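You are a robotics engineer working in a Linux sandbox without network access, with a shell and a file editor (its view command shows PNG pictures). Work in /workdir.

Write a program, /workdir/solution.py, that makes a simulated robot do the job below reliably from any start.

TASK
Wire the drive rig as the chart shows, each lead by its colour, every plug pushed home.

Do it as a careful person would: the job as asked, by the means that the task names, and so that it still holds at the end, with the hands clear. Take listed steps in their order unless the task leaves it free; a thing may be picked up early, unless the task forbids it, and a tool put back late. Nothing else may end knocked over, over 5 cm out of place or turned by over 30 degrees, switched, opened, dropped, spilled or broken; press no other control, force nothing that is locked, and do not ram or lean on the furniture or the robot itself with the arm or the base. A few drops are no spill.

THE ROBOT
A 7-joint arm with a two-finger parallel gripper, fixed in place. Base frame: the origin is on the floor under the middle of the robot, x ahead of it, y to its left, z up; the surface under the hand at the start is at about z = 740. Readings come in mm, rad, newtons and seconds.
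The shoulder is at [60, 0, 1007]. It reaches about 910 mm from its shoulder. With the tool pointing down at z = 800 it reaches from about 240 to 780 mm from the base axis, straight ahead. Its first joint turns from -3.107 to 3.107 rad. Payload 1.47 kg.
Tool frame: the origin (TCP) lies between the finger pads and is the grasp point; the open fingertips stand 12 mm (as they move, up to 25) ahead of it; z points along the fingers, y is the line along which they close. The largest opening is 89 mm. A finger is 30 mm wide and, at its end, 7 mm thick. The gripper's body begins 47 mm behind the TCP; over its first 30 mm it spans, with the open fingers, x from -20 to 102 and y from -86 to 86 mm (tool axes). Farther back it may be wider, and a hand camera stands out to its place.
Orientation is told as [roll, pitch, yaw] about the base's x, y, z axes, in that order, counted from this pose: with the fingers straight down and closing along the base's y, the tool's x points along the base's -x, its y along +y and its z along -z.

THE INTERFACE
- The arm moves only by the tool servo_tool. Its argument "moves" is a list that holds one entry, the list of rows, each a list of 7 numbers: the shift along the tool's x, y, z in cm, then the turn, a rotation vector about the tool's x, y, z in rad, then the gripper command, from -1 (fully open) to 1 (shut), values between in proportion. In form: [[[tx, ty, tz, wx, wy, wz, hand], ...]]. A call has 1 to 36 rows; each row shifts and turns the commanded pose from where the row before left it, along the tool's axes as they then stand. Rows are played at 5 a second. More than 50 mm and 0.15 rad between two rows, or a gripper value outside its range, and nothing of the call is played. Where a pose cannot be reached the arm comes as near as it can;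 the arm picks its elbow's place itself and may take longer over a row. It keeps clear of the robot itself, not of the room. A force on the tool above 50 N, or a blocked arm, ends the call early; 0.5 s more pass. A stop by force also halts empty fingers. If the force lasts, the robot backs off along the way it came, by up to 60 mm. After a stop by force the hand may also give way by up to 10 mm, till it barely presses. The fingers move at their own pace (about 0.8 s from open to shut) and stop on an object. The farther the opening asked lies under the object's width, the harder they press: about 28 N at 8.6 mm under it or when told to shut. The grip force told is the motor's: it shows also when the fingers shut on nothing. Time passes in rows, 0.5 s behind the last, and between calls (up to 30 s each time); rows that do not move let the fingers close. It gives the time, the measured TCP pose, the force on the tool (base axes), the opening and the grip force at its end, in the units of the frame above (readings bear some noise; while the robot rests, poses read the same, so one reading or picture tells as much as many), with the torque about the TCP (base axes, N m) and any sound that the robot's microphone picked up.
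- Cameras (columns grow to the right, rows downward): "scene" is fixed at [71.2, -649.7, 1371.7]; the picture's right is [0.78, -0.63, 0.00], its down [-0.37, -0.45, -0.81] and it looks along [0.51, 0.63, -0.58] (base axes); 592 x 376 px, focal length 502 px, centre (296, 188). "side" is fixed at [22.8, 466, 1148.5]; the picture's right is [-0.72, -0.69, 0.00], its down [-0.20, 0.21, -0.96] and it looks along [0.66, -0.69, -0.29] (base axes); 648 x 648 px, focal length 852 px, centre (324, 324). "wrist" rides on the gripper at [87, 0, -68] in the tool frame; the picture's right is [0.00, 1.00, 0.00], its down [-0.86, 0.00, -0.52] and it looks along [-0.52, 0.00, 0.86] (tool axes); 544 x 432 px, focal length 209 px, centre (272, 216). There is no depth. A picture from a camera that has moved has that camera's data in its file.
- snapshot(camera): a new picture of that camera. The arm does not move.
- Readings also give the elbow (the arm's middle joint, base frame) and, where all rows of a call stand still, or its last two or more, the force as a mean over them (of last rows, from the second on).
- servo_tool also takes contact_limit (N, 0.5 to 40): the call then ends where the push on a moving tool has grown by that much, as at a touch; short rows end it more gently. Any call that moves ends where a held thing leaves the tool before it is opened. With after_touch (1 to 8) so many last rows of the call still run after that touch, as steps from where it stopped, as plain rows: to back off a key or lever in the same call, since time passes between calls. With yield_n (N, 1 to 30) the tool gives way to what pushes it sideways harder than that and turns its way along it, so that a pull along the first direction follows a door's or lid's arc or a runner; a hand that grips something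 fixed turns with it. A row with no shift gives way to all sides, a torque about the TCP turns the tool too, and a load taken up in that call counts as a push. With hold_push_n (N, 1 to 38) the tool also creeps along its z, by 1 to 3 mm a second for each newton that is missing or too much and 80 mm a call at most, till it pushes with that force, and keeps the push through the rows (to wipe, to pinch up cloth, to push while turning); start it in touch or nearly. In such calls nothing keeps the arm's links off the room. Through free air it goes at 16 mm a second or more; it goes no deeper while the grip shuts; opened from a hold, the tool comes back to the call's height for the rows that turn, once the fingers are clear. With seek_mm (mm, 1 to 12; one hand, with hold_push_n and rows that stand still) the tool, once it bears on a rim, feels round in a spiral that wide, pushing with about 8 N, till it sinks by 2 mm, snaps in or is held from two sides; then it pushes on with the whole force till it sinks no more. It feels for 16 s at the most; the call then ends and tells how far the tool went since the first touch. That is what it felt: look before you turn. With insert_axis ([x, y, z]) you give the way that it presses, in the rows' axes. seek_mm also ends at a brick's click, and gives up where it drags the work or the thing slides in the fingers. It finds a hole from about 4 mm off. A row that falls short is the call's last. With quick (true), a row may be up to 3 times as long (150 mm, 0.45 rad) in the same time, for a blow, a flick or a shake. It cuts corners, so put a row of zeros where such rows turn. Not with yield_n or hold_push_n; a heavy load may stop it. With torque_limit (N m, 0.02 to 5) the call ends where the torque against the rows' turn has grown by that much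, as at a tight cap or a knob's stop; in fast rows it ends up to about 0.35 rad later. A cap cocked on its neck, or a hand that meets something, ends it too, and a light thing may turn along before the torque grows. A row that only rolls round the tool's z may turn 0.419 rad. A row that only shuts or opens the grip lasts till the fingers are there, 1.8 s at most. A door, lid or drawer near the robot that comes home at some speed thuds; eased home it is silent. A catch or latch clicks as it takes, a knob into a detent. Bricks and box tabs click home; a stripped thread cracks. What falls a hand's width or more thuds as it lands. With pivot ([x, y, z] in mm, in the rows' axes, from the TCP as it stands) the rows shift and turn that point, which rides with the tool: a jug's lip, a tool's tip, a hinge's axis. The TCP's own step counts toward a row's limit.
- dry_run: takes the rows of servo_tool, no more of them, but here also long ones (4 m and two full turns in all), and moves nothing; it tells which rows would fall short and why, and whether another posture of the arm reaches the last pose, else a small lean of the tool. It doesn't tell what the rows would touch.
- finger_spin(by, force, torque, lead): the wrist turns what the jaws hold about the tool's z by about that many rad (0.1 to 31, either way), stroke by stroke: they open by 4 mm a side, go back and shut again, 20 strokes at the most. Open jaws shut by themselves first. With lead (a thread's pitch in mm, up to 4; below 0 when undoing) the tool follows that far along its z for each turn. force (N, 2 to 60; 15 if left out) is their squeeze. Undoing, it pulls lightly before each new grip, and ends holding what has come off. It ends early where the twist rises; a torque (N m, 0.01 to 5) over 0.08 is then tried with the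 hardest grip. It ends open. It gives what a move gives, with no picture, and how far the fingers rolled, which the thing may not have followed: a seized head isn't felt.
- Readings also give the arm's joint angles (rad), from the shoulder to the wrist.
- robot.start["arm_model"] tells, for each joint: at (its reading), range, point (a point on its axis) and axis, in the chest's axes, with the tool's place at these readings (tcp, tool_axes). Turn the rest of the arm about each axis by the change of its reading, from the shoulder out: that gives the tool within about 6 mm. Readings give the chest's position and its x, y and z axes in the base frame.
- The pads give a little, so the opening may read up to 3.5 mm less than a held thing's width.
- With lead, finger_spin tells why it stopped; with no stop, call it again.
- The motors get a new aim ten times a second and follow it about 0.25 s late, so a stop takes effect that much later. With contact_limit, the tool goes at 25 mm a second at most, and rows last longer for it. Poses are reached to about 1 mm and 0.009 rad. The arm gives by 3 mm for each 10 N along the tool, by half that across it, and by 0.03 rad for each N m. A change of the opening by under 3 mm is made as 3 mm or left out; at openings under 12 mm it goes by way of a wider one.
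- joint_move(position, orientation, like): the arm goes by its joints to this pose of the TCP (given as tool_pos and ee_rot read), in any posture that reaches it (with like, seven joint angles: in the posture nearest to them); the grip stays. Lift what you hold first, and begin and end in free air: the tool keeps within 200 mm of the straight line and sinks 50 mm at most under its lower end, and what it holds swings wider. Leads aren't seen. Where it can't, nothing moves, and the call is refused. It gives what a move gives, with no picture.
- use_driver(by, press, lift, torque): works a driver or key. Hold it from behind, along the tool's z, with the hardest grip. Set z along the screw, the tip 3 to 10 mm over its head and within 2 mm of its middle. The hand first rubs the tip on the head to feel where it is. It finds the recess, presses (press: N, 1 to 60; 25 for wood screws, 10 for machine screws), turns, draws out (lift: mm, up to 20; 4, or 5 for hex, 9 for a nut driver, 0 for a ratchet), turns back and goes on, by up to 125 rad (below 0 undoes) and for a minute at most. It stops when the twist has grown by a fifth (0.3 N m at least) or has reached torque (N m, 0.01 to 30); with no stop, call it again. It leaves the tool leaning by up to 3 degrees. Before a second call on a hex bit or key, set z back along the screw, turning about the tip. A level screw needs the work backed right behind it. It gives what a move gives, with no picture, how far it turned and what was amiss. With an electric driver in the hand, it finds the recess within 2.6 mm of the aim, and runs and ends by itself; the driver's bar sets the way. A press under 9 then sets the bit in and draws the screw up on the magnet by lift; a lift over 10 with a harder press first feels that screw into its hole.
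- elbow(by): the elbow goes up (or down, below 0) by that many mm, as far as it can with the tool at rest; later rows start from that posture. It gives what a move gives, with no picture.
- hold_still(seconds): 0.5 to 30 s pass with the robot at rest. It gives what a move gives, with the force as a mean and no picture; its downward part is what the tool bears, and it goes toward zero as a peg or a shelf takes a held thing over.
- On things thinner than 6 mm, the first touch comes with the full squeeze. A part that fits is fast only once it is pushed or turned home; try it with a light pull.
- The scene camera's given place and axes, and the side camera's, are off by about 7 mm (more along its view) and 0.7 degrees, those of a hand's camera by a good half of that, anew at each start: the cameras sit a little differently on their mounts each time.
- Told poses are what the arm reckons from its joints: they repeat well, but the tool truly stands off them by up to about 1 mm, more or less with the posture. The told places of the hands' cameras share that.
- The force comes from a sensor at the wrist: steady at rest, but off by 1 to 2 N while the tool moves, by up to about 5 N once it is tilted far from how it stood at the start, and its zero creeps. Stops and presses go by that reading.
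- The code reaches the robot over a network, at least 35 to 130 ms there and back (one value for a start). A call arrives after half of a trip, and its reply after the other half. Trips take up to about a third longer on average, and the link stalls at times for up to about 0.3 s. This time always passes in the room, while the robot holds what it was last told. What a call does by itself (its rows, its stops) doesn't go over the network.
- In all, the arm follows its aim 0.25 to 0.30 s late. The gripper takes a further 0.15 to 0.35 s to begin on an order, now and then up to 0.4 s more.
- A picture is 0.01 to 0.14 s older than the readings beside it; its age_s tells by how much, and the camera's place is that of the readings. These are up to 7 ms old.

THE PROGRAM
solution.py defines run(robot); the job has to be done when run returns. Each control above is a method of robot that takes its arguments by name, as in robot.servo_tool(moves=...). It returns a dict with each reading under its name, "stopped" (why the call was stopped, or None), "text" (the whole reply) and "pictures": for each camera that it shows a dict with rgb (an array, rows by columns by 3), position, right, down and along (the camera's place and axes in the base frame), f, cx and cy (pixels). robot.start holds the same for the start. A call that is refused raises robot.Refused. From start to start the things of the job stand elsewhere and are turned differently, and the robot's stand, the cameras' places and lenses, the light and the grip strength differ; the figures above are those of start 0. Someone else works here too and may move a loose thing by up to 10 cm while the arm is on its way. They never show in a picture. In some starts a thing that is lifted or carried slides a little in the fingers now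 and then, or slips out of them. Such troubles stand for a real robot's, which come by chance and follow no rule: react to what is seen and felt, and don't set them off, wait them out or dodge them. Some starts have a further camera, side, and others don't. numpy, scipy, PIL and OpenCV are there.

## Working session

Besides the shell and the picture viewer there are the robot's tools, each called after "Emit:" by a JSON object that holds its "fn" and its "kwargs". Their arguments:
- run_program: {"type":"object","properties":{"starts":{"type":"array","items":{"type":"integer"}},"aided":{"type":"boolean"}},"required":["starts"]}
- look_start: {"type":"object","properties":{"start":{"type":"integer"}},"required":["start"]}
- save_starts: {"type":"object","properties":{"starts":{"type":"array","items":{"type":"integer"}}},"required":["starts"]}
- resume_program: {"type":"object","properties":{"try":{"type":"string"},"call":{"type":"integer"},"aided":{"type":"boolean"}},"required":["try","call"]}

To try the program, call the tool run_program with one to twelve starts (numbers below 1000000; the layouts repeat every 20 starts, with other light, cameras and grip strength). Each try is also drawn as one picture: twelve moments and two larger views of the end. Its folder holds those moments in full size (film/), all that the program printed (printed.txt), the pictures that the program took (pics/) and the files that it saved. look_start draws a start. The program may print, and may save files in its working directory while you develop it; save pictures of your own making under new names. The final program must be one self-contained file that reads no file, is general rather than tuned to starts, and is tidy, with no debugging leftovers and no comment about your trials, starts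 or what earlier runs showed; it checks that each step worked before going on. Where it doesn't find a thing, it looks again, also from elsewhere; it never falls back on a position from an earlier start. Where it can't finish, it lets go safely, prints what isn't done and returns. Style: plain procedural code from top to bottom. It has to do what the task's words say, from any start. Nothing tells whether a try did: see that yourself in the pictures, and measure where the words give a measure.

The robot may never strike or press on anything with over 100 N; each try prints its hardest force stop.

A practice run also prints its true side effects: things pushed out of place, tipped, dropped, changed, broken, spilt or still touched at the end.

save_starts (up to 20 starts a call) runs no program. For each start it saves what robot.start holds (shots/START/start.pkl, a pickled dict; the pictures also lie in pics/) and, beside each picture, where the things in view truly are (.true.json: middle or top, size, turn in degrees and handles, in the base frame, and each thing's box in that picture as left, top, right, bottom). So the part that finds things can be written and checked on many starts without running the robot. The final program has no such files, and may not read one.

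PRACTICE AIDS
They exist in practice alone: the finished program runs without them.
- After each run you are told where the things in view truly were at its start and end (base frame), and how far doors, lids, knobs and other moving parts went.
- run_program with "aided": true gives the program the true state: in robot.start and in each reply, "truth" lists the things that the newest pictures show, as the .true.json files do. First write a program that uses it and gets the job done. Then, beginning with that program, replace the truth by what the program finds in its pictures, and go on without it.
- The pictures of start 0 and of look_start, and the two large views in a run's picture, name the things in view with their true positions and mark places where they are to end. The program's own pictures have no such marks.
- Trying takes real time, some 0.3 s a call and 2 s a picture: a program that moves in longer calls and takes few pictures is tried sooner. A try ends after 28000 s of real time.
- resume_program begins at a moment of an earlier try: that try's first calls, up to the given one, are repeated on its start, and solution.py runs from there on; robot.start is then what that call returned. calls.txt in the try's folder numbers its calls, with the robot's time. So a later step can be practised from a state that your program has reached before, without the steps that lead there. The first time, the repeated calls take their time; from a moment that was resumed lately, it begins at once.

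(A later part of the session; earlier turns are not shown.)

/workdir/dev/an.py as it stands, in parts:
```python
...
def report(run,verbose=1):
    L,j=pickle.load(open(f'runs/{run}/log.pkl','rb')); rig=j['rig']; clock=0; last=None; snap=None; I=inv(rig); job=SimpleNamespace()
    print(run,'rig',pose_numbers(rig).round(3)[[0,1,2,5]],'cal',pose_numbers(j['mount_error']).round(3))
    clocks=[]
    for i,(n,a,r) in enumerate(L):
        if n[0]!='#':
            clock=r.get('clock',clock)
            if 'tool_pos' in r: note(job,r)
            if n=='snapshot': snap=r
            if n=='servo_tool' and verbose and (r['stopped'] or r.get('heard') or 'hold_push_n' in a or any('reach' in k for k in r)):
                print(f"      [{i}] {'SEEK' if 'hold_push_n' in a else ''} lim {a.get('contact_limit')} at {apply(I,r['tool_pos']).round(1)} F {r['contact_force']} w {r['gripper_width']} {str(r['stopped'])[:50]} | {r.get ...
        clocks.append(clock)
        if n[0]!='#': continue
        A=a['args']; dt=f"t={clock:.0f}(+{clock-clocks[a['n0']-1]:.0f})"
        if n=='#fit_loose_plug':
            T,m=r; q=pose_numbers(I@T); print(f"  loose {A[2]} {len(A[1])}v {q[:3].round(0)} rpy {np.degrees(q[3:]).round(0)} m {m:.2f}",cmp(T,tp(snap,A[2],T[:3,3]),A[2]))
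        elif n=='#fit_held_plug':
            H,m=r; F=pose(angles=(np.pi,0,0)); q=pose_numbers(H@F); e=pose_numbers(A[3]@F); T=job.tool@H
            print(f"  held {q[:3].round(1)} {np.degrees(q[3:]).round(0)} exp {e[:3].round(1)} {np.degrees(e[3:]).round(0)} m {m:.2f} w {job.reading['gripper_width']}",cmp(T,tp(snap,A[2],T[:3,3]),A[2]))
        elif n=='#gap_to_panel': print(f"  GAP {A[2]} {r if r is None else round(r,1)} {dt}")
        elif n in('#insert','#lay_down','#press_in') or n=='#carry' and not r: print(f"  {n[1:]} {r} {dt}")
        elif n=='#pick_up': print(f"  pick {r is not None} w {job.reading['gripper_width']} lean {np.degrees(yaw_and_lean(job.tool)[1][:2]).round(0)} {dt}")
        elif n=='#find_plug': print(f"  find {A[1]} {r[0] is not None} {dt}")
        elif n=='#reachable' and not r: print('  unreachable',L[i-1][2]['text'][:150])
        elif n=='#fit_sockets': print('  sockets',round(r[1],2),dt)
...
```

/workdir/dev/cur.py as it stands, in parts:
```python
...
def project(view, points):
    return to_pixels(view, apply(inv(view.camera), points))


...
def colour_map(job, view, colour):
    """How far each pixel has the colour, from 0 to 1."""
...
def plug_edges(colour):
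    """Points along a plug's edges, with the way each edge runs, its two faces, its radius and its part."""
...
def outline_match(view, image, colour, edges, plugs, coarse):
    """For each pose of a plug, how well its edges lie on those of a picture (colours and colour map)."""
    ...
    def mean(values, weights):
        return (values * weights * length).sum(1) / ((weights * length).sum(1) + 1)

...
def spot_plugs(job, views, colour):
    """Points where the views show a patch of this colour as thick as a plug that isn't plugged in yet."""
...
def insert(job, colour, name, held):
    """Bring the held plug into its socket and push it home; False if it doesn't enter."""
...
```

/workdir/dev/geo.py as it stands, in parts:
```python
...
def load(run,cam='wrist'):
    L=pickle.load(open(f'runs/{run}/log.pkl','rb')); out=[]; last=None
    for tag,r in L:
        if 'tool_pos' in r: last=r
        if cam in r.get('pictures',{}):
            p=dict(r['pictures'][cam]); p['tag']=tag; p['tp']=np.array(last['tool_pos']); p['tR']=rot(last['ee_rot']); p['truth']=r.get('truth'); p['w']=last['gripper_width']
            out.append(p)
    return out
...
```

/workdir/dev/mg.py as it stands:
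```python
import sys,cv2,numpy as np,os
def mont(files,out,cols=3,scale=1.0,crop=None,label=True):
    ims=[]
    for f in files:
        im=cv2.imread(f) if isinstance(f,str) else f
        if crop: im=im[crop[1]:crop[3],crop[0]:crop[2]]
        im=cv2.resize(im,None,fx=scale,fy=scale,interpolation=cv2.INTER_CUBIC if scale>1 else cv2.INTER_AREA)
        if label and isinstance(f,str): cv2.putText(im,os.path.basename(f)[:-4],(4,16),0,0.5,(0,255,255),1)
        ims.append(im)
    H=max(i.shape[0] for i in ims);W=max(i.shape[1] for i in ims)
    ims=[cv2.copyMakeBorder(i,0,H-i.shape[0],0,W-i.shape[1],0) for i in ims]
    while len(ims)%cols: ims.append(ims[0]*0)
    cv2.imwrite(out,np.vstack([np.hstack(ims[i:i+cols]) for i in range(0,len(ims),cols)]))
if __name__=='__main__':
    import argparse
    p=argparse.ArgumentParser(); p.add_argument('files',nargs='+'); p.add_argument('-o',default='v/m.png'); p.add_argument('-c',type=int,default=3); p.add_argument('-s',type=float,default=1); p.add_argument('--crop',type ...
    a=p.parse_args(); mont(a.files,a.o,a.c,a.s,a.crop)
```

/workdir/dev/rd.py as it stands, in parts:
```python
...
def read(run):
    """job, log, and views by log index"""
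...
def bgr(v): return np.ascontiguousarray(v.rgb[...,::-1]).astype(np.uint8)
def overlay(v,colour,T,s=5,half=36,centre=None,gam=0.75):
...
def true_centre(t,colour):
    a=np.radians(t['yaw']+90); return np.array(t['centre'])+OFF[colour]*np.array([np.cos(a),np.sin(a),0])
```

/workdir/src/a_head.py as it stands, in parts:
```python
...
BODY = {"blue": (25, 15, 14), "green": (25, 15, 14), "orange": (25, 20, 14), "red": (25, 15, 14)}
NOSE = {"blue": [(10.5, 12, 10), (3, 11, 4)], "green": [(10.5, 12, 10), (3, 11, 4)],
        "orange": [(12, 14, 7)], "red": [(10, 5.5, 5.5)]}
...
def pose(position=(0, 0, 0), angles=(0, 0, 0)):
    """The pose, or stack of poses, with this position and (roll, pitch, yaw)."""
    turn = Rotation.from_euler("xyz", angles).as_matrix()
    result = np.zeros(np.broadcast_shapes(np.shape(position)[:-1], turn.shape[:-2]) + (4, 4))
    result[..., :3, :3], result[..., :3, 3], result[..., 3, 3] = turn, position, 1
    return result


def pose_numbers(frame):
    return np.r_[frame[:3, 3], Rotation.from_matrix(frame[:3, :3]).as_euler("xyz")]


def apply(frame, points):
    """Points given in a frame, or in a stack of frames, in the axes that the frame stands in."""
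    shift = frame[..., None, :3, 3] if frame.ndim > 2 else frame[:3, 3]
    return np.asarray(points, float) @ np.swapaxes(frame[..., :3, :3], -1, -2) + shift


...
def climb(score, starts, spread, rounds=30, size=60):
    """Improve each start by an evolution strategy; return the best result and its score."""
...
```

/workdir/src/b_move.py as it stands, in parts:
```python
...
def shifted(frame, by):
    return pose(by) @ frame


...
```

```bash
cd /workdir && python3 dev/an.py 010_start1 010_start3 010_start11 | cut -c1-175 | grep -v -e 'find .* True' -e 'loose.*2v' 
```

```text
010_start1 rig [ 458.717 -125.524  739.419   -0.002] cal [-0.395 -3.263  3.141  0.002 -0.005 -0.006]
  sockets 0.51 t=51(+0)
  loose blue 3v [-77. 108.   7.] rpy [ -1.   1. -81.] m 1.46 err [-0.1 -1.  -0.1] T(yaw -80 tilt 90 z [740.0, 754.0])
  pick True w 14.9 lean [1. 1.] t=88(+18)
  held [ 5.3 -0.1 20.1] [ 0. -2. -1.] exp [ 5.4  0.  19.7] [-0.  0. -0.] m 1.18 w 15.2 err [-0.3 -0.2 -0.5] T(yaw 0 tilt 91 z [799.0, 814.0])
      [58]  lim 32 at [-18.3 309.8  61.5] F [-19.6, 1.3, 2.3] w 14.9 None | snap  
  insert True t=111(+10)
  GAP speed OUT 1.0 t=116(+2)
  loose blue 3v [-151.  103.    8.] rpy [ -3.   4. -93.] m 1.43 err [-1.3 -0.8  0.2] T(yaw 87 tilt 90 z [740.0, 754.0])
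  pick True w 14.9 lean [-1.  3.] t=140(+16)
  held [ 5.  -0.4 19.4] [-1. -4.  1.] exp [ 5.1  0.  19.3] [ 0. -5.  0.] m 1.30 w 15.2 err [ 0.2  0.1 -0.2] T(yaw 179 tilt 94 z [798.0, 816.0])
      [99]  lim 9 at [-27.1  41.8  60.6] F [-1.3, 0.2, -0.1] w 15.2 stopped in row 9: the force on the tool changed by |   
      [100]  lim 32 at [-17.8  41.6  60.9] F [-12.1, -0.6, -0.8] w 15.2 None | snap  
  insert True t=160(+10)
  GAP drive SPEED 1.1 t=166(+2)
  loose orange 3v [-92. -36.   8.] rpy [-1.  3. 68.] m 1.68 err [-0.8  0.3  0.1] T(yaw 68 tilt 90 z [740.0, 754.0])
  pick True w 20.1 lean [ 2. -2.] t=189(+16)
  held [ 4.2 -0.6 20.5] [ 0. -5. -0.] exp [ 5.5  0.  19.1] [ 0. -5.  0.] m 1.55 w 20.1 err [-1.9  0.4 -1.5] T(yaw 0 tilt 93 z [798.0, 814.0])
      [141]  lim 9 at [ -24.8 -228.4   60.6] F [-0.9, -0.1, -0.3] w 20.1 stopped in row 9: the force on the tool changed by |   
      [143]  lim 32 at [ -18.2 -228.3   60.7] F [-19.5, 2.2, 3.3] w 20.1 None | snap  
  insert True t=214(+12)
  GAP motor POWER 0.3 t=219(+2)
  loose orange 3v [-135.  -19.    8.] rpy [-1.  3. 74.] m 1.69 err [-0.6 -0.3  0.2] T(yaw 73 tilt 90 z [740.0, 754.0])
  pick True w 20.1 lean [-3. -0.] t=243(+18)
  held [ 5.1 -0.5 20.1] [ 0.  0. -0.] exp [ 6.3  0.  18.4] [-0. -0. -0.] m 1.58 w 20.1 err [-2.1  1.  -1. ] T(yaw 0 tilt 93 z [797.0, 814.0])
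      [185]  lim 9 at [-29.7 -86.1  61.7] F [-0.6, 0.0, -0.2] w 20.1 stopped in row 8: the force on the tool changed by |   
      [186] SEEK lim None at [-22.3 -83.8  61.6] F [-0.8, -0.6, 0.0] w 20.1 stopped in row 3: it sank and bears again, or is h |  [7.5, 2.1, 0.4] 
      [187]  lim 32 at [-17.  -83.7  61.8] F [-15.4, -0.4, 1.2] w 20.1 None | snap  
  insert True t=266(+14)
  GAP drive MOTOR -0.6 t=272(+2)
  loose green 3v [130.  58.   7.] rpy [-1.  1. 97.] m 1.23 err [-0.8 -0.7 -0.5] T(yaw 97 tilt 90 z [740.0, 754.0])
  pick True w 15.5 lean [ 8. 10.] t=304(+23)
  held [ 3.8  0.1 27.1] [ -7. -13.   1.] exp [ 4.4  0.  26.2] [-10. -10.  -0.] m 1.37 w 15.5 err [-0.5  0.4 -1.5] T(yaw -1 tilt 91 z [799.0, 815.0])
      [229]  lim 9 at [-33.9 -44.4  65.3] F [-0.5, 1.7, 0.2] w 15.5 stopped in row 7: the force on the tool changed by |   
      [230] SEEK lim None at [-26.4 -43.5  67.1] F [-0.9, 0.2, -1.0] w 15.5 stopped in row 3: it sank and bears again, or is h |  [5.7, 0.6, 1.3] 
      [231]  lim 32 at [-21.2 -43.6  67.5] F [-14.2, -0.8, 1.5] w 15.5 None | snap  
  insert True t=337(+16)
  GAP drive ENC 1.3 t=343(+2)
  loose green 3v [160.  64.   7.] rpy [-1.  2. 60.] m 1.38 err [ 0.1  0.4 -0.2] T(yaw 60 tilt 90 z [740.0, 754.0])
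  pick True w 15.2 lean [-2.  0.] t=370(+17)
  held [ 4.9 -0.1 19.7] [-1. -1.  0.] exp [ 5.5  0.  19.3] [-0.  0.  0.] m 1.23 w 15.2 err [-0.1 -0.2 -0.9] T(yaw 0 tilt 92 z [799.0, 814.0])
      [274]  lim 32 at [ -17.3 -181.1   61.4] F [-20.8, 0.1, 0.5] w 14.9 None | snap  
  insert True t=402(+10)
  GAP motor ENC 2.1 t=408(+2)
  loose red 3v [132. 169.   7.] rpy [ -1.   2. -92.] m 1.52 err [-0.3  0.6 -0.2] T(yaw 270 tilt 90 z [740.0, 754.0])
  pick True w 16.4 lean [ 3. 15.] t=435(+17)
  held [ 4.7 -0.9 25.9] [12. -1.  0.] exp [ 4.8  0.  24.9] [15.  0.  0.] m 1.43 w 16.4 err [-1.8 -0.2 -0.9] T(yaw 0 tilt 92 z [800.0, 815.0])
      [316]  lim 9 at [-24.4  88.3  66.8] F [1.4, -0.3, -1.0] w 15.5 stopped in row 8: the force on the tool changed by |   
      [317] SEEK lim None at [-17.9  89.5  69.9] F [-1.4, -0.6, -0.3] w 15.2 stopped in row 3: it sank and bears again, or is h |  [6.0, 1.0, 2.9] 
  insert True t=474(+23)
  GAP drive POWER 0.9 t=480(+2)
      [336]  lim 32 at [-18.6  84.3  57.7] F [-13.9, 0.8, 3.7] w 14.9 None | snap  
  press_in None t=494(+14)
  GAP drive POWER 0.1 t=496(+2)
  loose red 3v [170. 168.   8.] rpy [ -1.   4. -52.] m 1.53 err [-0.6 -0.2  0.1] T(yaw -52 tilt 90 z [740.0, 754.0])
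  pick True w 15.2 lean [-2.  0.] t=520(+15)
      [370]  lim 7 at [  3.7 171.9 134.6] F [3.4, 1.9, -0.9] w 15.2 stopped in row 27: the force on the tool changed b |   
      [371]  lim 9 at [  1.4 175.1 172.7] F [4.5, 2.9, -3.2] w 15.2 stopped in row 7: the force on the tool changed by |   
  held [ 4.5 -0.7 21.8] [ 3. -5. -1.] exp [ 5.2  0.  19.5] [ 0. -5. -0.] m 1.29 w 15.2 err [-1.3 -0.  -2.5] T(yaw 0 tilt 93 z [799.0, 816.0])
      [378]  lim 9 at [-24.9 171.9  61.3] F [-0.1, 0.0, -0.1] w 14.9 stopped in row 9: the force on the tool changed by |   
      [379] SEEK lim None at [-18.1 172.6  63.4] F [-0.8, -0.3, -0.5] w 14.9 stopped in row 3: it sank and bears again, or is h | snap [6.5, 0.6, 2.1] 
  insert True t=566(+21)
  GAP supply 24 V 0.3 t=571(+2)
  GAP speed OUT 1.8 t=573(+2)
  GAP drive SPEED 1.1 t=576(+3)
  GAP motor POWER 0.1 t=578(+3)
  GAP drive MOTOR -0.2 t=581(+2)
  GAP drive ENC -0.4 t=582(+2)
  GAP motor ENC 1.6 t=585(+2)
  GAP drive POWER 1.3 t=587(+3)
  GAP supply 24 V -0.0 t=589(+2)
010_start3 rig [508.43  -25.57  739.881  -0.003] cal [-2.046  0.471  6.254 -0.005 -0.006  0.001]
  sockets 0.41 t=42(+0)
  loose blue 3v [-86.  56.   8.] rpy [  90.    3. -109.] m 1.41 err [-0.4 -0.6  0.5] T(yaw 251 tilt 90 z [740.0, 754.0])
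  pick True w 15.2 lean [ 2. -2.] t=78(+18)
  held [ 4.1  0.4 19.6] [1. 1. 0.] exp [ 4.7  0.  19.3] [-0.  0. -0.] m 1.06 w 15.2 err [0.5 0.3 0.4] T(yaw -1 tilt 93 z [798.0, 814.0])
      [56]  lim 9 at [-26.7 311.3  61.6] F [-1.1, 0.3, -0.1] w 15.2 stopped in row 8: the force on the tool changed by |   
      [57] SEEK lim None at [-20.8 311.2  62.4] F [-0.2, 0.1, -0.7] w 15.2 stopped in row 3: it sank and bears again, or is h |  [5.6, -0.1, 0.7] 
      [59]  lim 32 at [-15.3 311.2  62.8] F [-21.4, -0.8, 3.9] w 15.2 None | snap  
  insert True t=107(+15)
  GAP speed OUT 0.4 t=112(+2)
  loose blue 3v [-130.   77.    9.] rpy [  87.    8. -108.] m 1.45 err [ 0.2 -0.3  2. ] T(yaw 251 tilt 90 z [740.0, 754.0])
  pick True w 14.8 lean [3. 2.] t=146(+21)
  held [ 5.6  0.3 19.4] [ 1. -1.  1.] exp [ 5.   0.  18.3] [-0. -5. -0.] m 1.18 w 15.2 err [1.2 0.3 0.9] T(yaw -1 tilt 98 z [795.0, 815.0])
      [105]  lim 32 at [-16.4  42.9  61.2] F [-16.2, 0.1, -1.3] w 14.8 None | snap  
  insert True t=165(+11)
  GAP drive SPEED 0.3 t=171(+2)
      [118]  lim None at [-185.5  -90.1  148.4] F [0.2, 0.5, 0.0] w 25.0 None |   OUT OF REACH
  loose orange 3v [-83. -42.   8.] rpy [  3.   1. 126.] m 1.58 err [ 0.5 -1.2  0.5] T(yaw 127 tilt 90 z [740.0, 754.0])
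  pick True w 20.3 lean [-3.  2.] t=195(+18)
  held [ 5.7  0.6 20.9] [-1. -1. -1.] exp [ 5.5  0.  19.4] [ 0.  0. -0.] m 1.39 w 20.3 err [-1.4 -0.  -0.9] T(yaw 0 tilt 91 z [799.0, 814.0])
      [147]  lim 32 at [ -17.2 -228.6   61.7] F [-19.5, 1.7, 1.3] w 20.3 None | snap  
  insert True t=218(+10)
  GAP motor POWER -1.8 t=224(+2)
      [162]  lim None at [-224.5 -122.3  158.8] F [0.1, 0.2, -0.4] w 30.0 None |   OUT OF REACH
  loose orange 3v [-120.  -74.    7.] rpy [  2.   0. 122.] m 1.55 err [ 0.6 -1.   0. ] T(yaw 122 tilt 90 z [740.0, 754.0])
  pick True w 20.3 lean [-1.  2.] t=248(+18)
  held [ 4.9  0.6 20.8] [-2. -2. -1.] exp [ 4.8  0.  20.1] [-0. -0. -0.] m 1.47 w 20.3 err [-0.7 -0.6 -1.2] T(yaw 0 tilt 91 z [800.0, 815.0])
      [189]  lim 32 at [-16.9 -84.3  61.6] F [-25.0, 0.0, 3.5] w 20.3 None | snap  
  insert True t=266(+10)
  GAP drive MOTOR -0.2 t=271(+2)
  loose green 3v [152. -98.   7.] rpy [-1.  1. 76.] m 1.20 err [-0.1  0.  -0.5] T(yaw 76 tilt 90 z [740.0, 754.0])
  pick True w 15.2 lean [-1. -1.] t=300(+20)
  held [ 4.7  0.3 21.8] [-0. -1.  1.] exp [ 4.9  0.  20.4] [ 0. -0.  0.] m 1.11 w 15.2 err [-0.9  0.1 -1.4] T(yaw 0 tilt 92 z [799.0, 815.0])
      [232]  lim 32 at [-16.5 -41.5  62.2] F [-19.7, 0.3, -0.3] w 14.8 None | snap  
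  insert True t=328(+10)
  GAP drive ENC 0.0 t=333(+2)
  loose green 3v [ 176. -237.   12.] rpy [ 3. 20. 25.] m 1.45 err [-0.3  0.4 -1.3] T(yaw 23 tilt 68 z [736.0, 768.0])
  pick True w 15.6 lean [ 12. -11.] t=363(+21)
  held [ 8.5  0.6 24.3] [  1. -34.   0.] exp [ 7.8  0.  23.9] [ -5. -35.  -0.] m 1.34 w 15.2 err [ 1.4 -0.9 -1.3] T(yaw -1 tilt 87 z [800.0, 817.0])
      [274]  lim 9 at [ -40.6 -180.2   57.5] F [-0.1, 0.4, -0.5] w 15.2 stopped in row 9: the force on the tool changed by |   
      [275]  lim 32 at [ -30.4 -180.3   57.1] F [-11.9, 0.1, -3.6] w 15.2 None | snap  
  insert True t=392(+10)
  GAP motor ENC -0.9 t=398(+2)
  loose red 3v [140.  96.   7.] rpy [  -1.    1. -114.] m 1.42 err [-0.4  0.6 -0.3] T(yaw 247 tilt 90 z [740.0, 754.0])
  pick True w 15.2 lean [1. 0.] t=422(+14)
  held [ 4.7  0.3 21.5] [ 2. -1.  0.] exp [ 4.9  0.  20. ] [ 0.  0. -0.] m 1.30 w 15.2 err [-1.3 -0.2 -0.8] T(yaw -1 tilt 92 z [798.0, 814.0])
      [317]  lim 32 at [-16.8  85.7  62.4] F [-25.1, -1.8, 4.7] w 14.8 None | snap  
  insert True t=448(+10)
  GAP drive POWER -0.7 t=453(+2)
  loose red 3v [153. 136.   8.] rpy [  2.   7. -67.] m 1.40 err [-0.4  0.4 -0.6] T(yaw -66 tilt 83 z [739.0, 758.0])
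  pick True w 15.2 lean [ 3. -1.] t=476(+14)
      [352]  lim 7 at [  6.8 163.5 134.4] F [3.7, 3.1, -2.0] w 15.2 stopped in row 25: the force on the tool changed b |   
      [353]  lim 9 at [  6.7 165.1 172.7] F [4.5, 3.7, -4.3] w 15.2 stopped in row 7: the force on the tool changed by |   
  held [ 4.8  0.4 18.9] [ 4. -6. -0.] exp [ 4.7  0.  18.3] [-0. -5.  0.] m 1.22 w 15.2 err [-0.1  0.3  0. ] T(yaw 0 tilt 91 z [799.0, 815.0])
      [361]  lim 32 at [-18.3 173.1  59.6] F [-23.3, -1.3, 5.4] w 15.2 None | snap  
  insert True t=510(+10)
  GAP supply 24 V 0.3 t=515(+2)
  GAP speed OUT 0.2 t=518(+2)
  GAP drive SPEED 0.4 t=520(+3)
  GAP motor POWER -2.0 t=523(+3)
  GAP drive MOTOR 0.3 t=525(+2)
  GAP drive ENC 0.2 t=527(+2)
  GAP motor ENC -1.9 t=530(+2)
  GAP drive POWER -0.1 t=532(+3)
  GAP supply 24 V -0.4 t=534(+2)
010_start11 rig [ 359.616 -175.85   740.452   -0.001] cal [ 0.465  0.682 -1.423 -0.001  0.004 -0.002]
  sockets 0.53 t=51(+0)
  loose blue 3v [-95.  78.   8.] rpy [   1.    8. -117.] m 1.52 err [-0.2 -0.9  1.7] T(yaw 242 tilt 90 z [740.0, 754.0])
  pick True w 14.8 lean [ 2. -2.] t=93(+18)
  held [ 1.9  0.2 24.4] [ 1. -3. -0.] exp [ 4.5  0.  19.3] [ 0. -5. -0.] m 1.23 w 15.3 err [-1.8 -0.6 -3.9] T(yaw -1 tilt 98 z [795.0, 816.0])
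      [57]  lim 9 at [-31.6 311.4  65.9] F [-2.2, -0.4, 0.3] w 15.3 stopped in row 6: the force on the tool changed by |   
      [58] SEEK lim None at [-21.  310.8  62.9] F [-0.6, 0.1, -0.8] w 14.8 stopped in row 3: it sank and bears again, or is h |  [10.2, -0.9, -2.9] 
      [59]  lim 32 at [-16.1 310.6  63.4] F [-17.2, 1.6, 2.4] w 14.8 None | snap  
  insert True t=124(+17)
  GAP speed OUT -0.9 t=130(+2)
  loose blue 3v [-162.  121.    9.] rpy [  91.    6. -113.] m 1.48 err [ 1.2 -0.3  1.8] T(yaw 69 tilt 90 z [740.0, 754.0])
  pick True w 15.3 lean [21. -4.] t=177(+26)
      [104]  lim 4 at [-88.5  43.8  45.8] F [-1.1, -0.1, 1.5] w 15.3 stopped in row 6: the force on the tool changed by |   
  lay_down None t=191(+13)
  loose blue 3v [-91.  39.   7.] rpy [ -1.   3. -37.] m 1.53 err [ 1.2 -0.5  0.4] T(yaw 143 tilt 90 z [740.0, 754.0])
  pick True w 15.3 lean [-2. -2.] t=216(+18)
  held [ 4.   0.6 21.1] [ 4. -6. -0.] exp [ 5.2  0.  20.1] [ 0. -5. -0.] m 1.33 w 15.3 err [ 0.1 -0.7 -0.7] T(yaw 180 tilt 93 z [799.0, 815.0])
      [139]  lim 9 at [-29.9  44.6  60. ] F [-1.5, 0.5, -2.0] w 15.3 stopped in row 8: the force on the tool changed by |   
      [140] SEEK lim None at [-28.3  44.2  61.7] F [-1.7, 0.7, 0.0] w 15.3 stopped in row 3: it sank and bears again, or is h |  [1.0, -0.1, 1.3] 
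  insert False t=238(+16)
  held [ 3.   0.4 21.7] [ 2. -9. -0.] exp [ 4.   0.6 21.1] [ 4. -6. -0.] m 1.38 w 15.3 err [-0.3 -1.  -1.7] T(yaw 180 tilt 93 z [799.0, 816.0])
      [149]  lim 9 at [-32.8  43.6  63. ] F [-0.5, 0.3, -0.4] w 14.8 stopped in row 6: the force on the tool changed by |   
      [150] SEEK lim None at [-23.2  43.4  61.7] F [-1.8, 0.6, -0.1] w 14.8 stopped in row 3: it sank and bears again, or is h |  [9.5, -0.5, -1.2] 
      [151]  lim 32 at [-18.   43.6  62.2] F [-23.1, -0.3, 3.2] w 14.8 None | snap  
  insert True t=257(+16)
  GAP drive SPEED 0.1 t=262(+2)
  loose orange 3v [-82. -64.   7.] rpy [-0.  1. 71.] m 1.75 err [ 0.6 -1.2  0.5] T(yaw 71 tilt 90 z [740.0, 754.0])
  pick True w 20.0 lean [-1.  1.] t=285(+16)
  held [ 4.6  0.6 21.1] [-0. -2. -0.] exp [ 5.1  0.  20. ] [-0. -0. -0.] m 1.55 w 20.0 err [-1.5 -0.9 -1.4] T(yaw 0 tilt 92 z [801.0, 817.0])
      [192]  lim 9 at [ -30.4 -228.7   63.3] F [-0.4, 0.2, -0.3] w 20.0 stopped in row 7: the force on the tool changed by |   
      [193] SEEK lim None at [ -21.3 -228.6   61.8] F [-0.9, 0.6, -0.5] w 20.0 stopped in row 3: it sank and bears again, or is h |  [9.0, 0.0, -1.2] 
      [194]  lim 32 at [ -16.8 -228.4   62. ] F [-17.3, 2.1, 1.5] w 20.0 None | snap  
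  insert True t=313(+17)
  GAP motor POWER -1.3 t=318(+2)
  loose orange 3v [-128.  -50.    7.] rpy [-0.  1. 78.] m 1.75 err [ 1.1 -0.9  0.4] T(yaw 77 tilt 90 z [740.0, 754.0])
  pick True w 20.0 lean [-1.  0.] t=341(+16)
  held [ 4.1  0.5 20.8] [-0. -0. -0.] exp [ 4.7  0.  19.2] [-0. -0.  0.] m 1.61 w 20.0 err [-1.1 -0.2 -0.7] T(yaw 0 tilt 93 z [799.0, 816.0])
      [235]  lim 9 at [-28.8 -84.4  62.3] F [-0.5, 0.0, -0.3] w 20.0 stopped in row 7: the force on the tool changed by |   
      [236] SEEK lim None at [-21.4 -83.7  60.9] F [-0.7, -0.2, 0.0] w 20.0 stopped in row 3: it sank and bears again, or is h |  [7.5, 0.5, -1.5] 
      [237]  lim 32 at [-16.2 -83.6  61.4] F [-19.6, 0.0, 2.6] w 20.0 None | snap  
  insert True t=363(+14)
  GAP drive MOTOR -0.2 t=368(+2)
  loose green 3v [141.  24.   7.] rpy [-1.  1. 73.] m 1.21 err [-0.2 -0.8  0.4] T(yaw 73 tilt 90 z [740.0, 754.0])
  pick True w 15.3 lean [0. 4.] t=402(+23)
  held [ 4.3  0.6 22.9] [-3. -0. -0.] exp [ 5.   0.  20.2] [-5.  0.  0.] m 1.25 w 15.3 err [-0.8 -0.3 -2.8] T(yaw 0 tilt 94 z [797.0, 816.0])
      [278]  lim 9 at [-31.5 -42.3  63.8] F [-1.1, 0.4, -0.2] w 15.3 stopped in row 7: the force on the tool changed by |   
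      [279] SEEK lim None at [-28.5 -42.2  61.7] F [-1.0, 0.9, -0.9] w 14.8 stopped in row 3: it sank and bears again, or is h |  [2.9, 0.0, -2.2] 
  insert False t=433(+15)
  held [ 4.1  1.  23.2] [-2. -2.  0.] exp [ 4.3  0.6 22.9] [-3. -0. -0.] m 1.27 w 14.8 err [-1.  -0.8 -2.4] T(yaw 0 tilt 93 z [800.0, 818.0])
      [288]  lim 9 at [-32.2 -41.3  64.3] F [-1.3, 0.0, -0.4] w 14.8 stopped in row 6: the force on the tool changed by |   
      [289] SEEK lim None at [-28.4 -42.6  61.6] F [-1.7, 0.8, -0.1] w 15.3 stopped in row 3: it sank and bears again, or is h |  [3.6, -1.0, -2.1] 
      [291]  lim 32 at [-15.9 -42.3  62.7] F [-21.0, -0.2, -1.7] w 15.3 None | snap  
  insert True t=453(+18)
  GAP drive ENC 0.4 t=459(+2)
  loose green 3v [174.  16.  10.] rpy [-25.   5.  32.] m 1.37 err [ 1.2 -0.6  0.2] T(yaw 31 tilt 90 z [740.0, 759.0])
  pick True w 15.3 lean [-16. -11.] t=486(+18)
  held [ 2.3  0.8 25.9] [-4. -7. -0.] exp [ 4.4  0.  22.7] [-5. -5. -0.] m 1.31 w 15.3 err [-1.3 -0.6 -2.4] T(yaw 0 tilt 95 z [798.0, 817.0])
      [333]  lim 9 at [ -32.5 -181.4   66.6] F [-0.8, 0.7, -0.2] w 15.3 stopped in row 7: the force on the tool changed by |   
      [334] SEEK lim None at [ -24.6 -180.3   63.4] F [-0.8, 0.5, -0.8] w 15.3 stopped in row 3: it sank and bears again, or is h |  [7.7, 0.9, -3.6] 
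      [335]  lim 32 at [ -17.8 -180.3   64.4] F [-13.8, -0.1, -0.7] w 15.3 None | snap  
  insert True t=523(+17)
  GAP motor ENC -0.1 t=528(+2)
  loose red 3v [127. 107.   7.] rpy [ 90.   1. -84.] m 1.43 err [ 0.7 -0.8  0.7] T(yaw -81 tilt 90 z [740.0, 754.0])
  pick True w 16.0 lean [ 5. 11.] t=555(+16)
  held [ 3.8  0.1 24.7] [ 7.  3. -1.] exp [ 4.7  0.  23.7] [10.  5. -0.] m 1.49 w 16.0 err [-0.3 -0.2 -0.7] T(yaw -1 tilt 90 z [799.0, 814.0])
      [376]  lim 9 at [-20.3  88.3  65.4] F [-0.5, 0.5, -0.5] w 15.5 stopped in row 9: the force on the tool changed by |   
      [377] SEEK lim None at [-16.6  89.   67.7] F [-0.6, 0.3, -1.2] w 15.3 stopped in row 3: it sank and bears again, or is h |  [3.2, 0.8, 2.0] 
  insert True t=600(+29)
  GAP drive POWER 3.7 t=605(+2)
      [395]  lim 32 at [-18.9  84.6  56.5] F [-17.6, -2.0, 2.0] w 14.8 None | snap  
  press_in None t=620(+15)
  GAP drive POWER 0.6 t=622(+2)
  loose red 3v [159. 140.   8.] rpy [ -1.   6. -63.] m 1.43 err [-0.   0.2  0.4] T(yaw -62 tilt 85 z [739.0, 757.0])
  pick True w 14.8 lean [0. 1.] t=646(+14)
      [429]  lim 7 at [  8.5 164.9 136.1] F [3.1, 2.4, -2.0] w 15.3 stopped in row 26: the force on the tool changed b |   
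      [430]  lim 9 at [  0.6 166.2 171.7] F [5.2, 4.4, -4.8] w 15.3 stopped in row 7: the force on the tool changed by |   
  held [ 3.7  0.4 19.3] [ 4. -4. -1.] exp [ 5.1  0.  18.8] [ 0. -5.  0.] m 1.26 w 15.3 err [-0.7  0.1 -0.9] T(yaw 0 tilt 90 z [802.0, 816.0])
      [437]  lim 9 at [-25.7 173.3  60.5] F [-2.5, 2.6, 0.3] w 14.8 stopped in row 8: the force on the tool changed by |   
      [438] SEEK lim None at [-22.3 173.1  61.1] F [-1.3, 1.1, 0.2] w 15.3 stopped in row 3: it sank and bears again, or is h |  [2.7, 0.0, 0.6] 
      [439]  lim 32 at [-17.8 173.3  61.5] F [-15.5, 0.0, 0.5] w 15.3 None | snap  
  insert True t=686(+17)
  GAP supply 24 V 0.4 t=692(+2)
  GAP speed OUT -0.5 t=694(+2)
  GAP drive SPEED 0.4 t=697(+3)
  GAP motor POWER -1.2 t=700(+3)
  GAP drive MOTOR -0.4 t=702(+2)
  GAP drive ENC -0.7 t=704(+2)
  GAP motor ENC 0.1 t=706(+2)
  GAP drive POWER 0.8 t=709(+3)
  GAP supply 24 V 0.4 t=711(+2)
```

```bash
cd /workdir && cat > dev/sh.py <<'EOF'
# show loose fits of a run: python3 dev/sh.py RUN idx...  (index among loose fits)
import sys; sys.path.insert(0,'dev')
from rd import *
def fits(L): return [(i,a['args'],r) for i,(n,a,r) in enumerate(L) if n=='#fit_loose_plug']
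if __name__=='__main__':
    ims=[]
    for spec in sys.argv[1:]:
        run,ks=spec.split(':'); job,L,V=read(run); F=fits(L)
        for k in map(int,ks.split(',')):
            i,A,(T,m)=F[k]
            for n in A[1]:
                o=overlay(V[n],A[2],T,s=4,half=30); p=overlay(V[n],A[2],shifted(T,(0,0,900)),s=4,half=30,centre=T[:3,3])
                ims.append(np.vstack([p,o]))
    W=6; ims+=[np.zeros_like(ims[0])]*(-len(ims)%W)
    cv2.imwrite('v/sh.png',np.vstack([np.hstack(ims[i:i+W]) for i in range(0,len(ims),W)]))
EOF
python3 dev/sh.py 010_start13:1 010_start3:1 010_start11:3 010_start1:1
```

```text
(no output)
```

View /workdir/v/sh.png

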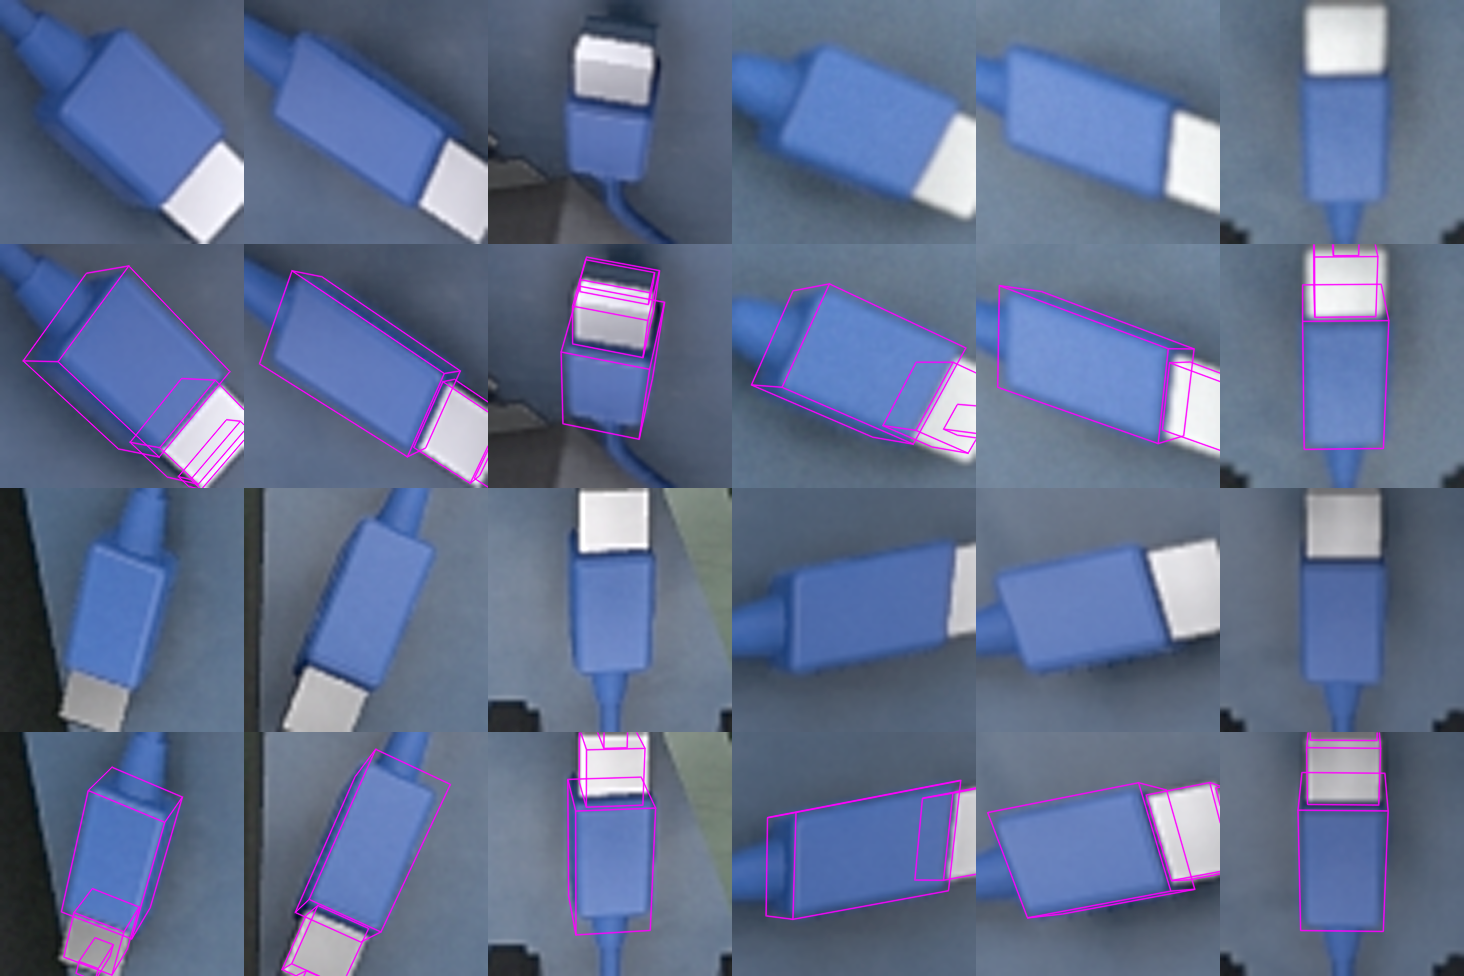

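```bash
cd /workdir && cat > dev/t8.py <<'EOF'
import sys; sys.path.insert(0,'dev')
from rd import *; from sh import fits
# dataset of flat loose plugs with known truth
D=[]
for run in ['008_start0','010_start1','010_start3','010_start11','010_start13','010_start2','010_start4']:
    job,L,V=read(run); seen=[]
    for i,A,(T,m) in fits(L):
        if m<0.8: continue
        vs=[V[n] for n in A[1]]; tr=[t for v in vs for t in v.truth or [] if t['name']==A[2]+' plug' and norm(t['centre']-T[:3,3])<8]
        if not tr: continue
        t=tr[0]; key=(A[2],len(vs),tuple(t['centre']))
        if key in seen: continue
        seen.append(key)
        for v in vs: v.rgb=v.rgb.astype(np.uint8)
        D.append(dict(run=run,job=SimpleNamespace(rig=job.rig,colour_cast=job.colour_cast),colour=A[2],views=vs,T=T,t=t))
pickle.dump(D,open('dev/loose.pkl','wb')); print(len(D))
ims=[]
for d in D:
    if d['colour'] in('blue','green') and len(d['views'])==3:
        for v in d['views']:
            v=SimpleNamespace(**vars(v)); v.rgb=v.rgb.astype(np.float32)
            ims.append(overlay(v,d['colour'],shifted(d['T'],(0,0,900)),s=4,half=22,centre=apply(d['T'],[17,0,0]),gam=1))
W=9; ims=ims[:45]; ims+=[np.zeros_like(ims[0])]*(-len(ims)%W)
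cv2.imwrite('v/sh.png',np.vstack([np.hstack(ims[i:i+W]) for i in range(0,len(ims),W)]))
EOF
python3 dev/t8.py
```

```text
110
```

View /workdir/v/sh.png

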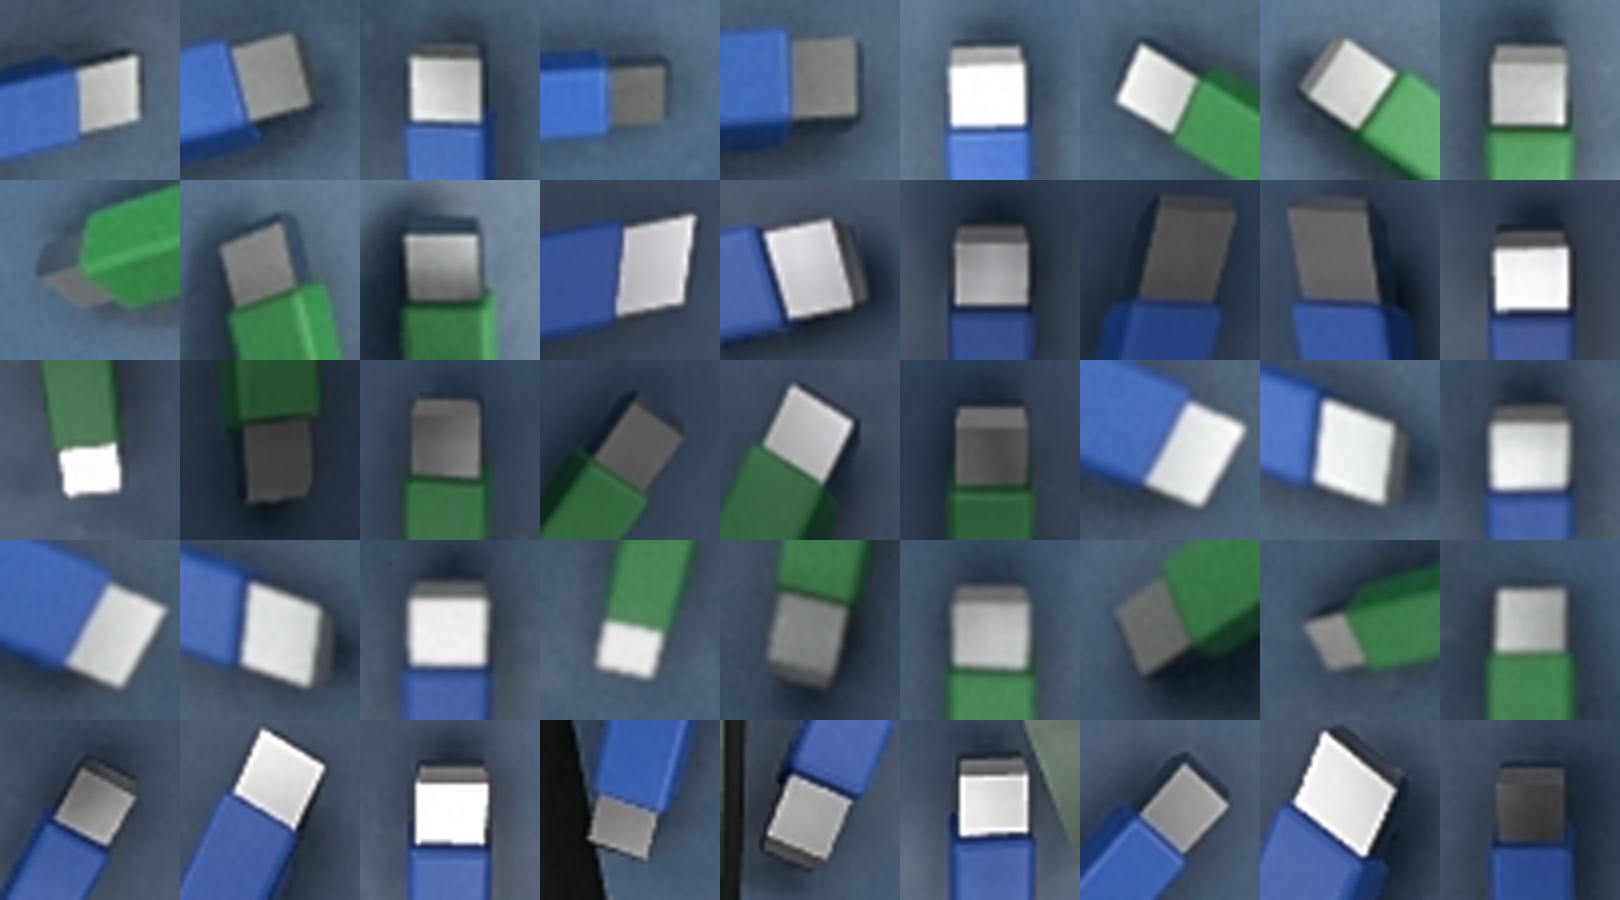

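```bash
cd /workdir && cat > dev/t9.py <<'EOF'
import sys; sys.path.insert(0,'dev')
from rd import *; import cur
from scipy.optimize import minimize
D=pickle.load(open('dev/loose.pkl','rb'))
for d in D:
    for v in d['views']: v.rgb=v.rgb.astype(np.float32)
col=sys.argv[1].split(',')
D=[d for d in D if d['colour'] in col and len(d['views'])==3 and d['t']['foot_top_z']==[740.0,754.0]]
print(len(D))
for d in D:
    d['im']=[np.dstack([v.rgb/np.median(v.rgb),colour_map(d['job'],v,d['colour'])]) for v in d['views']]
    q=pose_numbers(d['T']); d['q']=np.r_[q[:2],d['job'].rig[2,3]+7,q[5]]
def setp(p):
    for c in col:
        cur.BODY[c]=(p[0],p[1],p[2]); cur.NOSE[c]=[tuple(p[3:6]),tuple(p[6:9])][:len(cur.NOSE[c])]
    cur.ROUNDING=p[9]
def sc(d,Q,edges,roll=0):
    P=pose(Q[:,:3],np.c_[np.full(len(Q),roll),np.zeros(len(Q)),Q[:,3]])
    return np.mean([outline_match(v,im,d['colour'],edges,P,False) for v,im in zip(d['views'],d['im'])],0)
def refit(roll=0,keep=True):
    out=[]
    for d in D:
        e=plug_edges(d['colour']); q,m=climb(lambda Q:sc(d,Q,e,roll),[d['q']],(.5,.5,.5,.02),12,40); out.append(m)
        if keep: d['q']=q
    return np.array(out)
c=col[0]; p=np.array([*BODY[c],*NOSE[c][0],*(NOSE[c]+[(1,1,1)])[1],1.8],float)
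a=refit(); b=refit(np.pi/2,False); print(a.mean(),(a-b).round(2))
for it in range(3):
    def f(P):
        o=[]
        for x in P:
            setp(x); e=plug_edges(c); o.append(np.mean([sc(d,d['q'][None],e)[0] for d in D]))
        return np.array(o)
    p,m=climb(f,[p],[.3,.3,.3,.5,.5,1,.5,.7,1,.3],10,40); setp(p)
    a=refit(); b=refit(np.pi/2,False); print(p.round(1),a.mean().round(3),(a-b).round(2),'z',np.mean([d['q'][2]-d['job'].rig[2,3] for d in D]).round(2))
EOF
(python3 dev/t9.py blue,green > v/o1.txt &  python3 dev/t9.py orange > v/o2.txt; wait); cat v/o1.txt v/o2.txt
```

```text
19
1.3523543243030134 [ 0.01  0.12  0.05  0.1   0.11  0.06  0.1   0.    0.02  0.03  0.02 -0.03  0.06  0.07  0.02  0.06  0.    0.07  0.03]
[24.8 14.7 13.6 11.7 11.9  7.8  1.9 11.2  2.3  1.4] 1.416 [0.12 0.18 0.17 0.25 0.19 0.13 0.17 0.17 0.17 0.14 0.18 0.14 0.14 0.17 0.16 0.2  0.11 0.11 0.16] z 7.48
[24.9 14.7 12.9 11.9 11.9  7.3  1.7 10.4  0.9  1.4] 1.437 [0.16 0.29 0.2  0.34 0.26 0.17 0.24 0.22 0.26 0.16 0.27 0.19 0.2  0.23 0.24 0.28 0.16 0.15 0.23] z 7.7
[24.9 14.9 12.5 12.  11.8  6.9  1.7  9.8  0.4  1.6] 1.447 [0.2  0.32 0.23 0.38 0.32 0.22 0.29 0.27 0.32 0.19 0.29 0.22 0.26 0.28 0.31 0.3  0.21 0.23 0.28] z 7.87
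14
1.6514049180840193 [0.45 0.57 0.7  0.71 0.44 0.4  0.67 0.68 0.67 0.62 0.71 0.58 0.64 0.63]
[25.4 19.5 13.6 11.9 13.8  6.8  0.8  0.7  0.8  1.3] 1.677 [0.52 0.63 0.74 0.74 0.47 0.41 0.76 0.74 0.71 0.64 0.73 0.63 0.68 0.66] z 7.24
[25.3 19.6 12.6 12.1 13.7  5.9 -0.3 -0.4 -2.   1.1] 1.696 [0.66 0.7  0.78 0.78 0.55 0.48 0.86 0.84 0.83 0.77 0.77 0.71 0.71 0.78] z 7.44
[25.3 19.6 12.1 12.2 13.7  5.7 -1.1 -1.  -2.5  0.9] 1.702 [0.72 0.73 0.81 0.8  0.58 0.52 0.94 0.91 0.87 0.84 0.81 0.75 0.73 0.87] z 7.52
```

```bash
cd /workdir && python3 - <<'EOF'
s=open('dev/t9.py').read()
s=s[:s.index("c=col[0]; p=")]+'''
for p in ([25,15,14,10.5,12,10,3,11,4,1.8],[25,15,14,12,12,8,1.8,10,4.5,1.8],[25,15,14,12,12,8,1.8,10,2,1.8],[25,15,14,11.7,12,8,2,10.5,3,1.8],[25,15,14,11.7,12,8,2,10.5,3,2.4],[25,15,14,12,12,8,1.3,10,4.5,1.8]):
    setp(p); a=refit(); b=refit(np.pi/2,False)
    err=np.array([pose_numbers(inv(pose(true_centre(d['t'],d['colour']),(0,0,d['q'][3])))@pose(d['q'][:3]))[:3] for d in D])
    print(p,a.mean().round(3),'diff',(a-b).min().round(2),(a-b).mean().round(2),'err',err.mean(0).round(2),err.std(0).round(2))
'''
open('dev/t10.py','w').write(s)
EOF
python3 dev/t10.py blue,green
```

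```text
19
[25, 15, 14, 10.5, 12, 10, 3, 11, 4, 1.8] 1.352 diff -0.03 0.05 err [-0.6   0.17  0.19] [1.44 0.48 0.65]
[25, 15, 14, 12, 12, 8, 1.8, 10, 4.5, 1.8] 1.4 diff 0.07 0.14 err [-0.98  0.17  0.17] [1.45 0.5  0.72]
[25, 15, 14, 12, 12, 8, 1.8, 10, 2, 1.8] 1.414 diff 0.08 0.15 err [-1.05  0.17  0.47] [1.5  0.5  0.64]
[25, 15, 14, 11.7, 12, 8, 2, 10.5, 3, 1.8] 1.405 diff 0.08 0.14 err [-0.83  0.17  0.18] [1.45 0.5  0.77]
[25, 15, 14, 11.7, 12, 8, 2, 10.5, 3, 2.4] 1.402 diff 0.09 0.14 err [-0.91  0.08  0.34] [1.4  0.47 0.81]
[25, 15, 14, 12, 12, 8, 1.3, 10, 4.5, 1.8] 1.404 diff 0.08 0.14 err [-1.01  0.15  0.42] [1.4  0.5  0.86]
```

```bash
cd /workdir && python3 - <<'EOF'
import sys; sys.path.insert(0,'dev')
from rd import *
job,L,V=read('010_start4')
k=[i for i,(n,a,r) in enumerate(L) if n=='#find_plug' and r[0] is None][0]; n0=L[k][1]['n0']
vs=[v for n,v in V.items() if n0<=n<k]
job.plugged={'speed OUT','drive SPEED','motor POWER','drive MOTOR','drive ENC'}
print(job.chart is not None and pose_numbers(inv(job.rig)@job.chart),job.chart_box)
ims=[]
for v in vs:
    sp=spot_plugs(job,[v],'green'); print(v.n,apply(inv(job.rig),v.tool[:3,3]).round(0),[apply(inv(job.rig),s).round(0) for s in sp])
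    im=bgr(v); u=project(v,np.array([646.,-126,747])); cv2.circle(im,tuple(u.astype(int)),25,(255,0,255),1); cv2.putText(im,str(v.n),(5,20),0,.7,(0,255,255),2); ims.append(im)
ims=ims[:9]
cv2.imwrite('v/sh.png',np.vstack([np.hstack(ims[i:i+3]) for i in range(0,9,3)]))
EOF
```

```text
[282.033   0.      0.      0.      0.3     0.061] [[[  0.  45. -50.]
  [200. 335. 290.]]]
275 [ 70. 131. 199.] [array([135.,  46.,   7.])]
277 [137.  66. 108.] []
279 [137. 170.  84.] [array([135.,  46.,   7.])]
281 [-21. 150. 229.] [array([137.,  47.,   7.])]
283 [139.  66. 109.] []
285 [139. 171.  83.] [array([135.,  47.,   7.])]
287 [  70. -141.  200.] [array([  21., -126.,    7.])]
289 [-19. -77. 149.] [array([  20., -150.,    7.])]
291 [-102. -124.   83.] [array([-24., -19.,   7.])]
293 [-104.  130.  201.] []
295 [ -21. -150.  229.] []
297 [ 69. 350. 199.] [array([134.,  44.,   7.])]
299 [136. 167.  83.] [array([133.,  44.,   7.])]
301 [137.  65. 109.] []
303 [-106. -140.  199.] []
305 [-106.  350.  202.] []
307 [  72. -350.  199.] [array([-53.,   4.,   7.])]
309 [-157.  -38.   84.] []
311 [-92.  52. 109.] []
313 [-106. -350.  199.] [array([-14., -68.,   7.])]
315 [-119. -113.   84.] [array([  38., -130.,    7.]), array([  22., -127.,    7.])]
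317 [-54. -19. 109.] [array([  42., -151.,   47.])]
```

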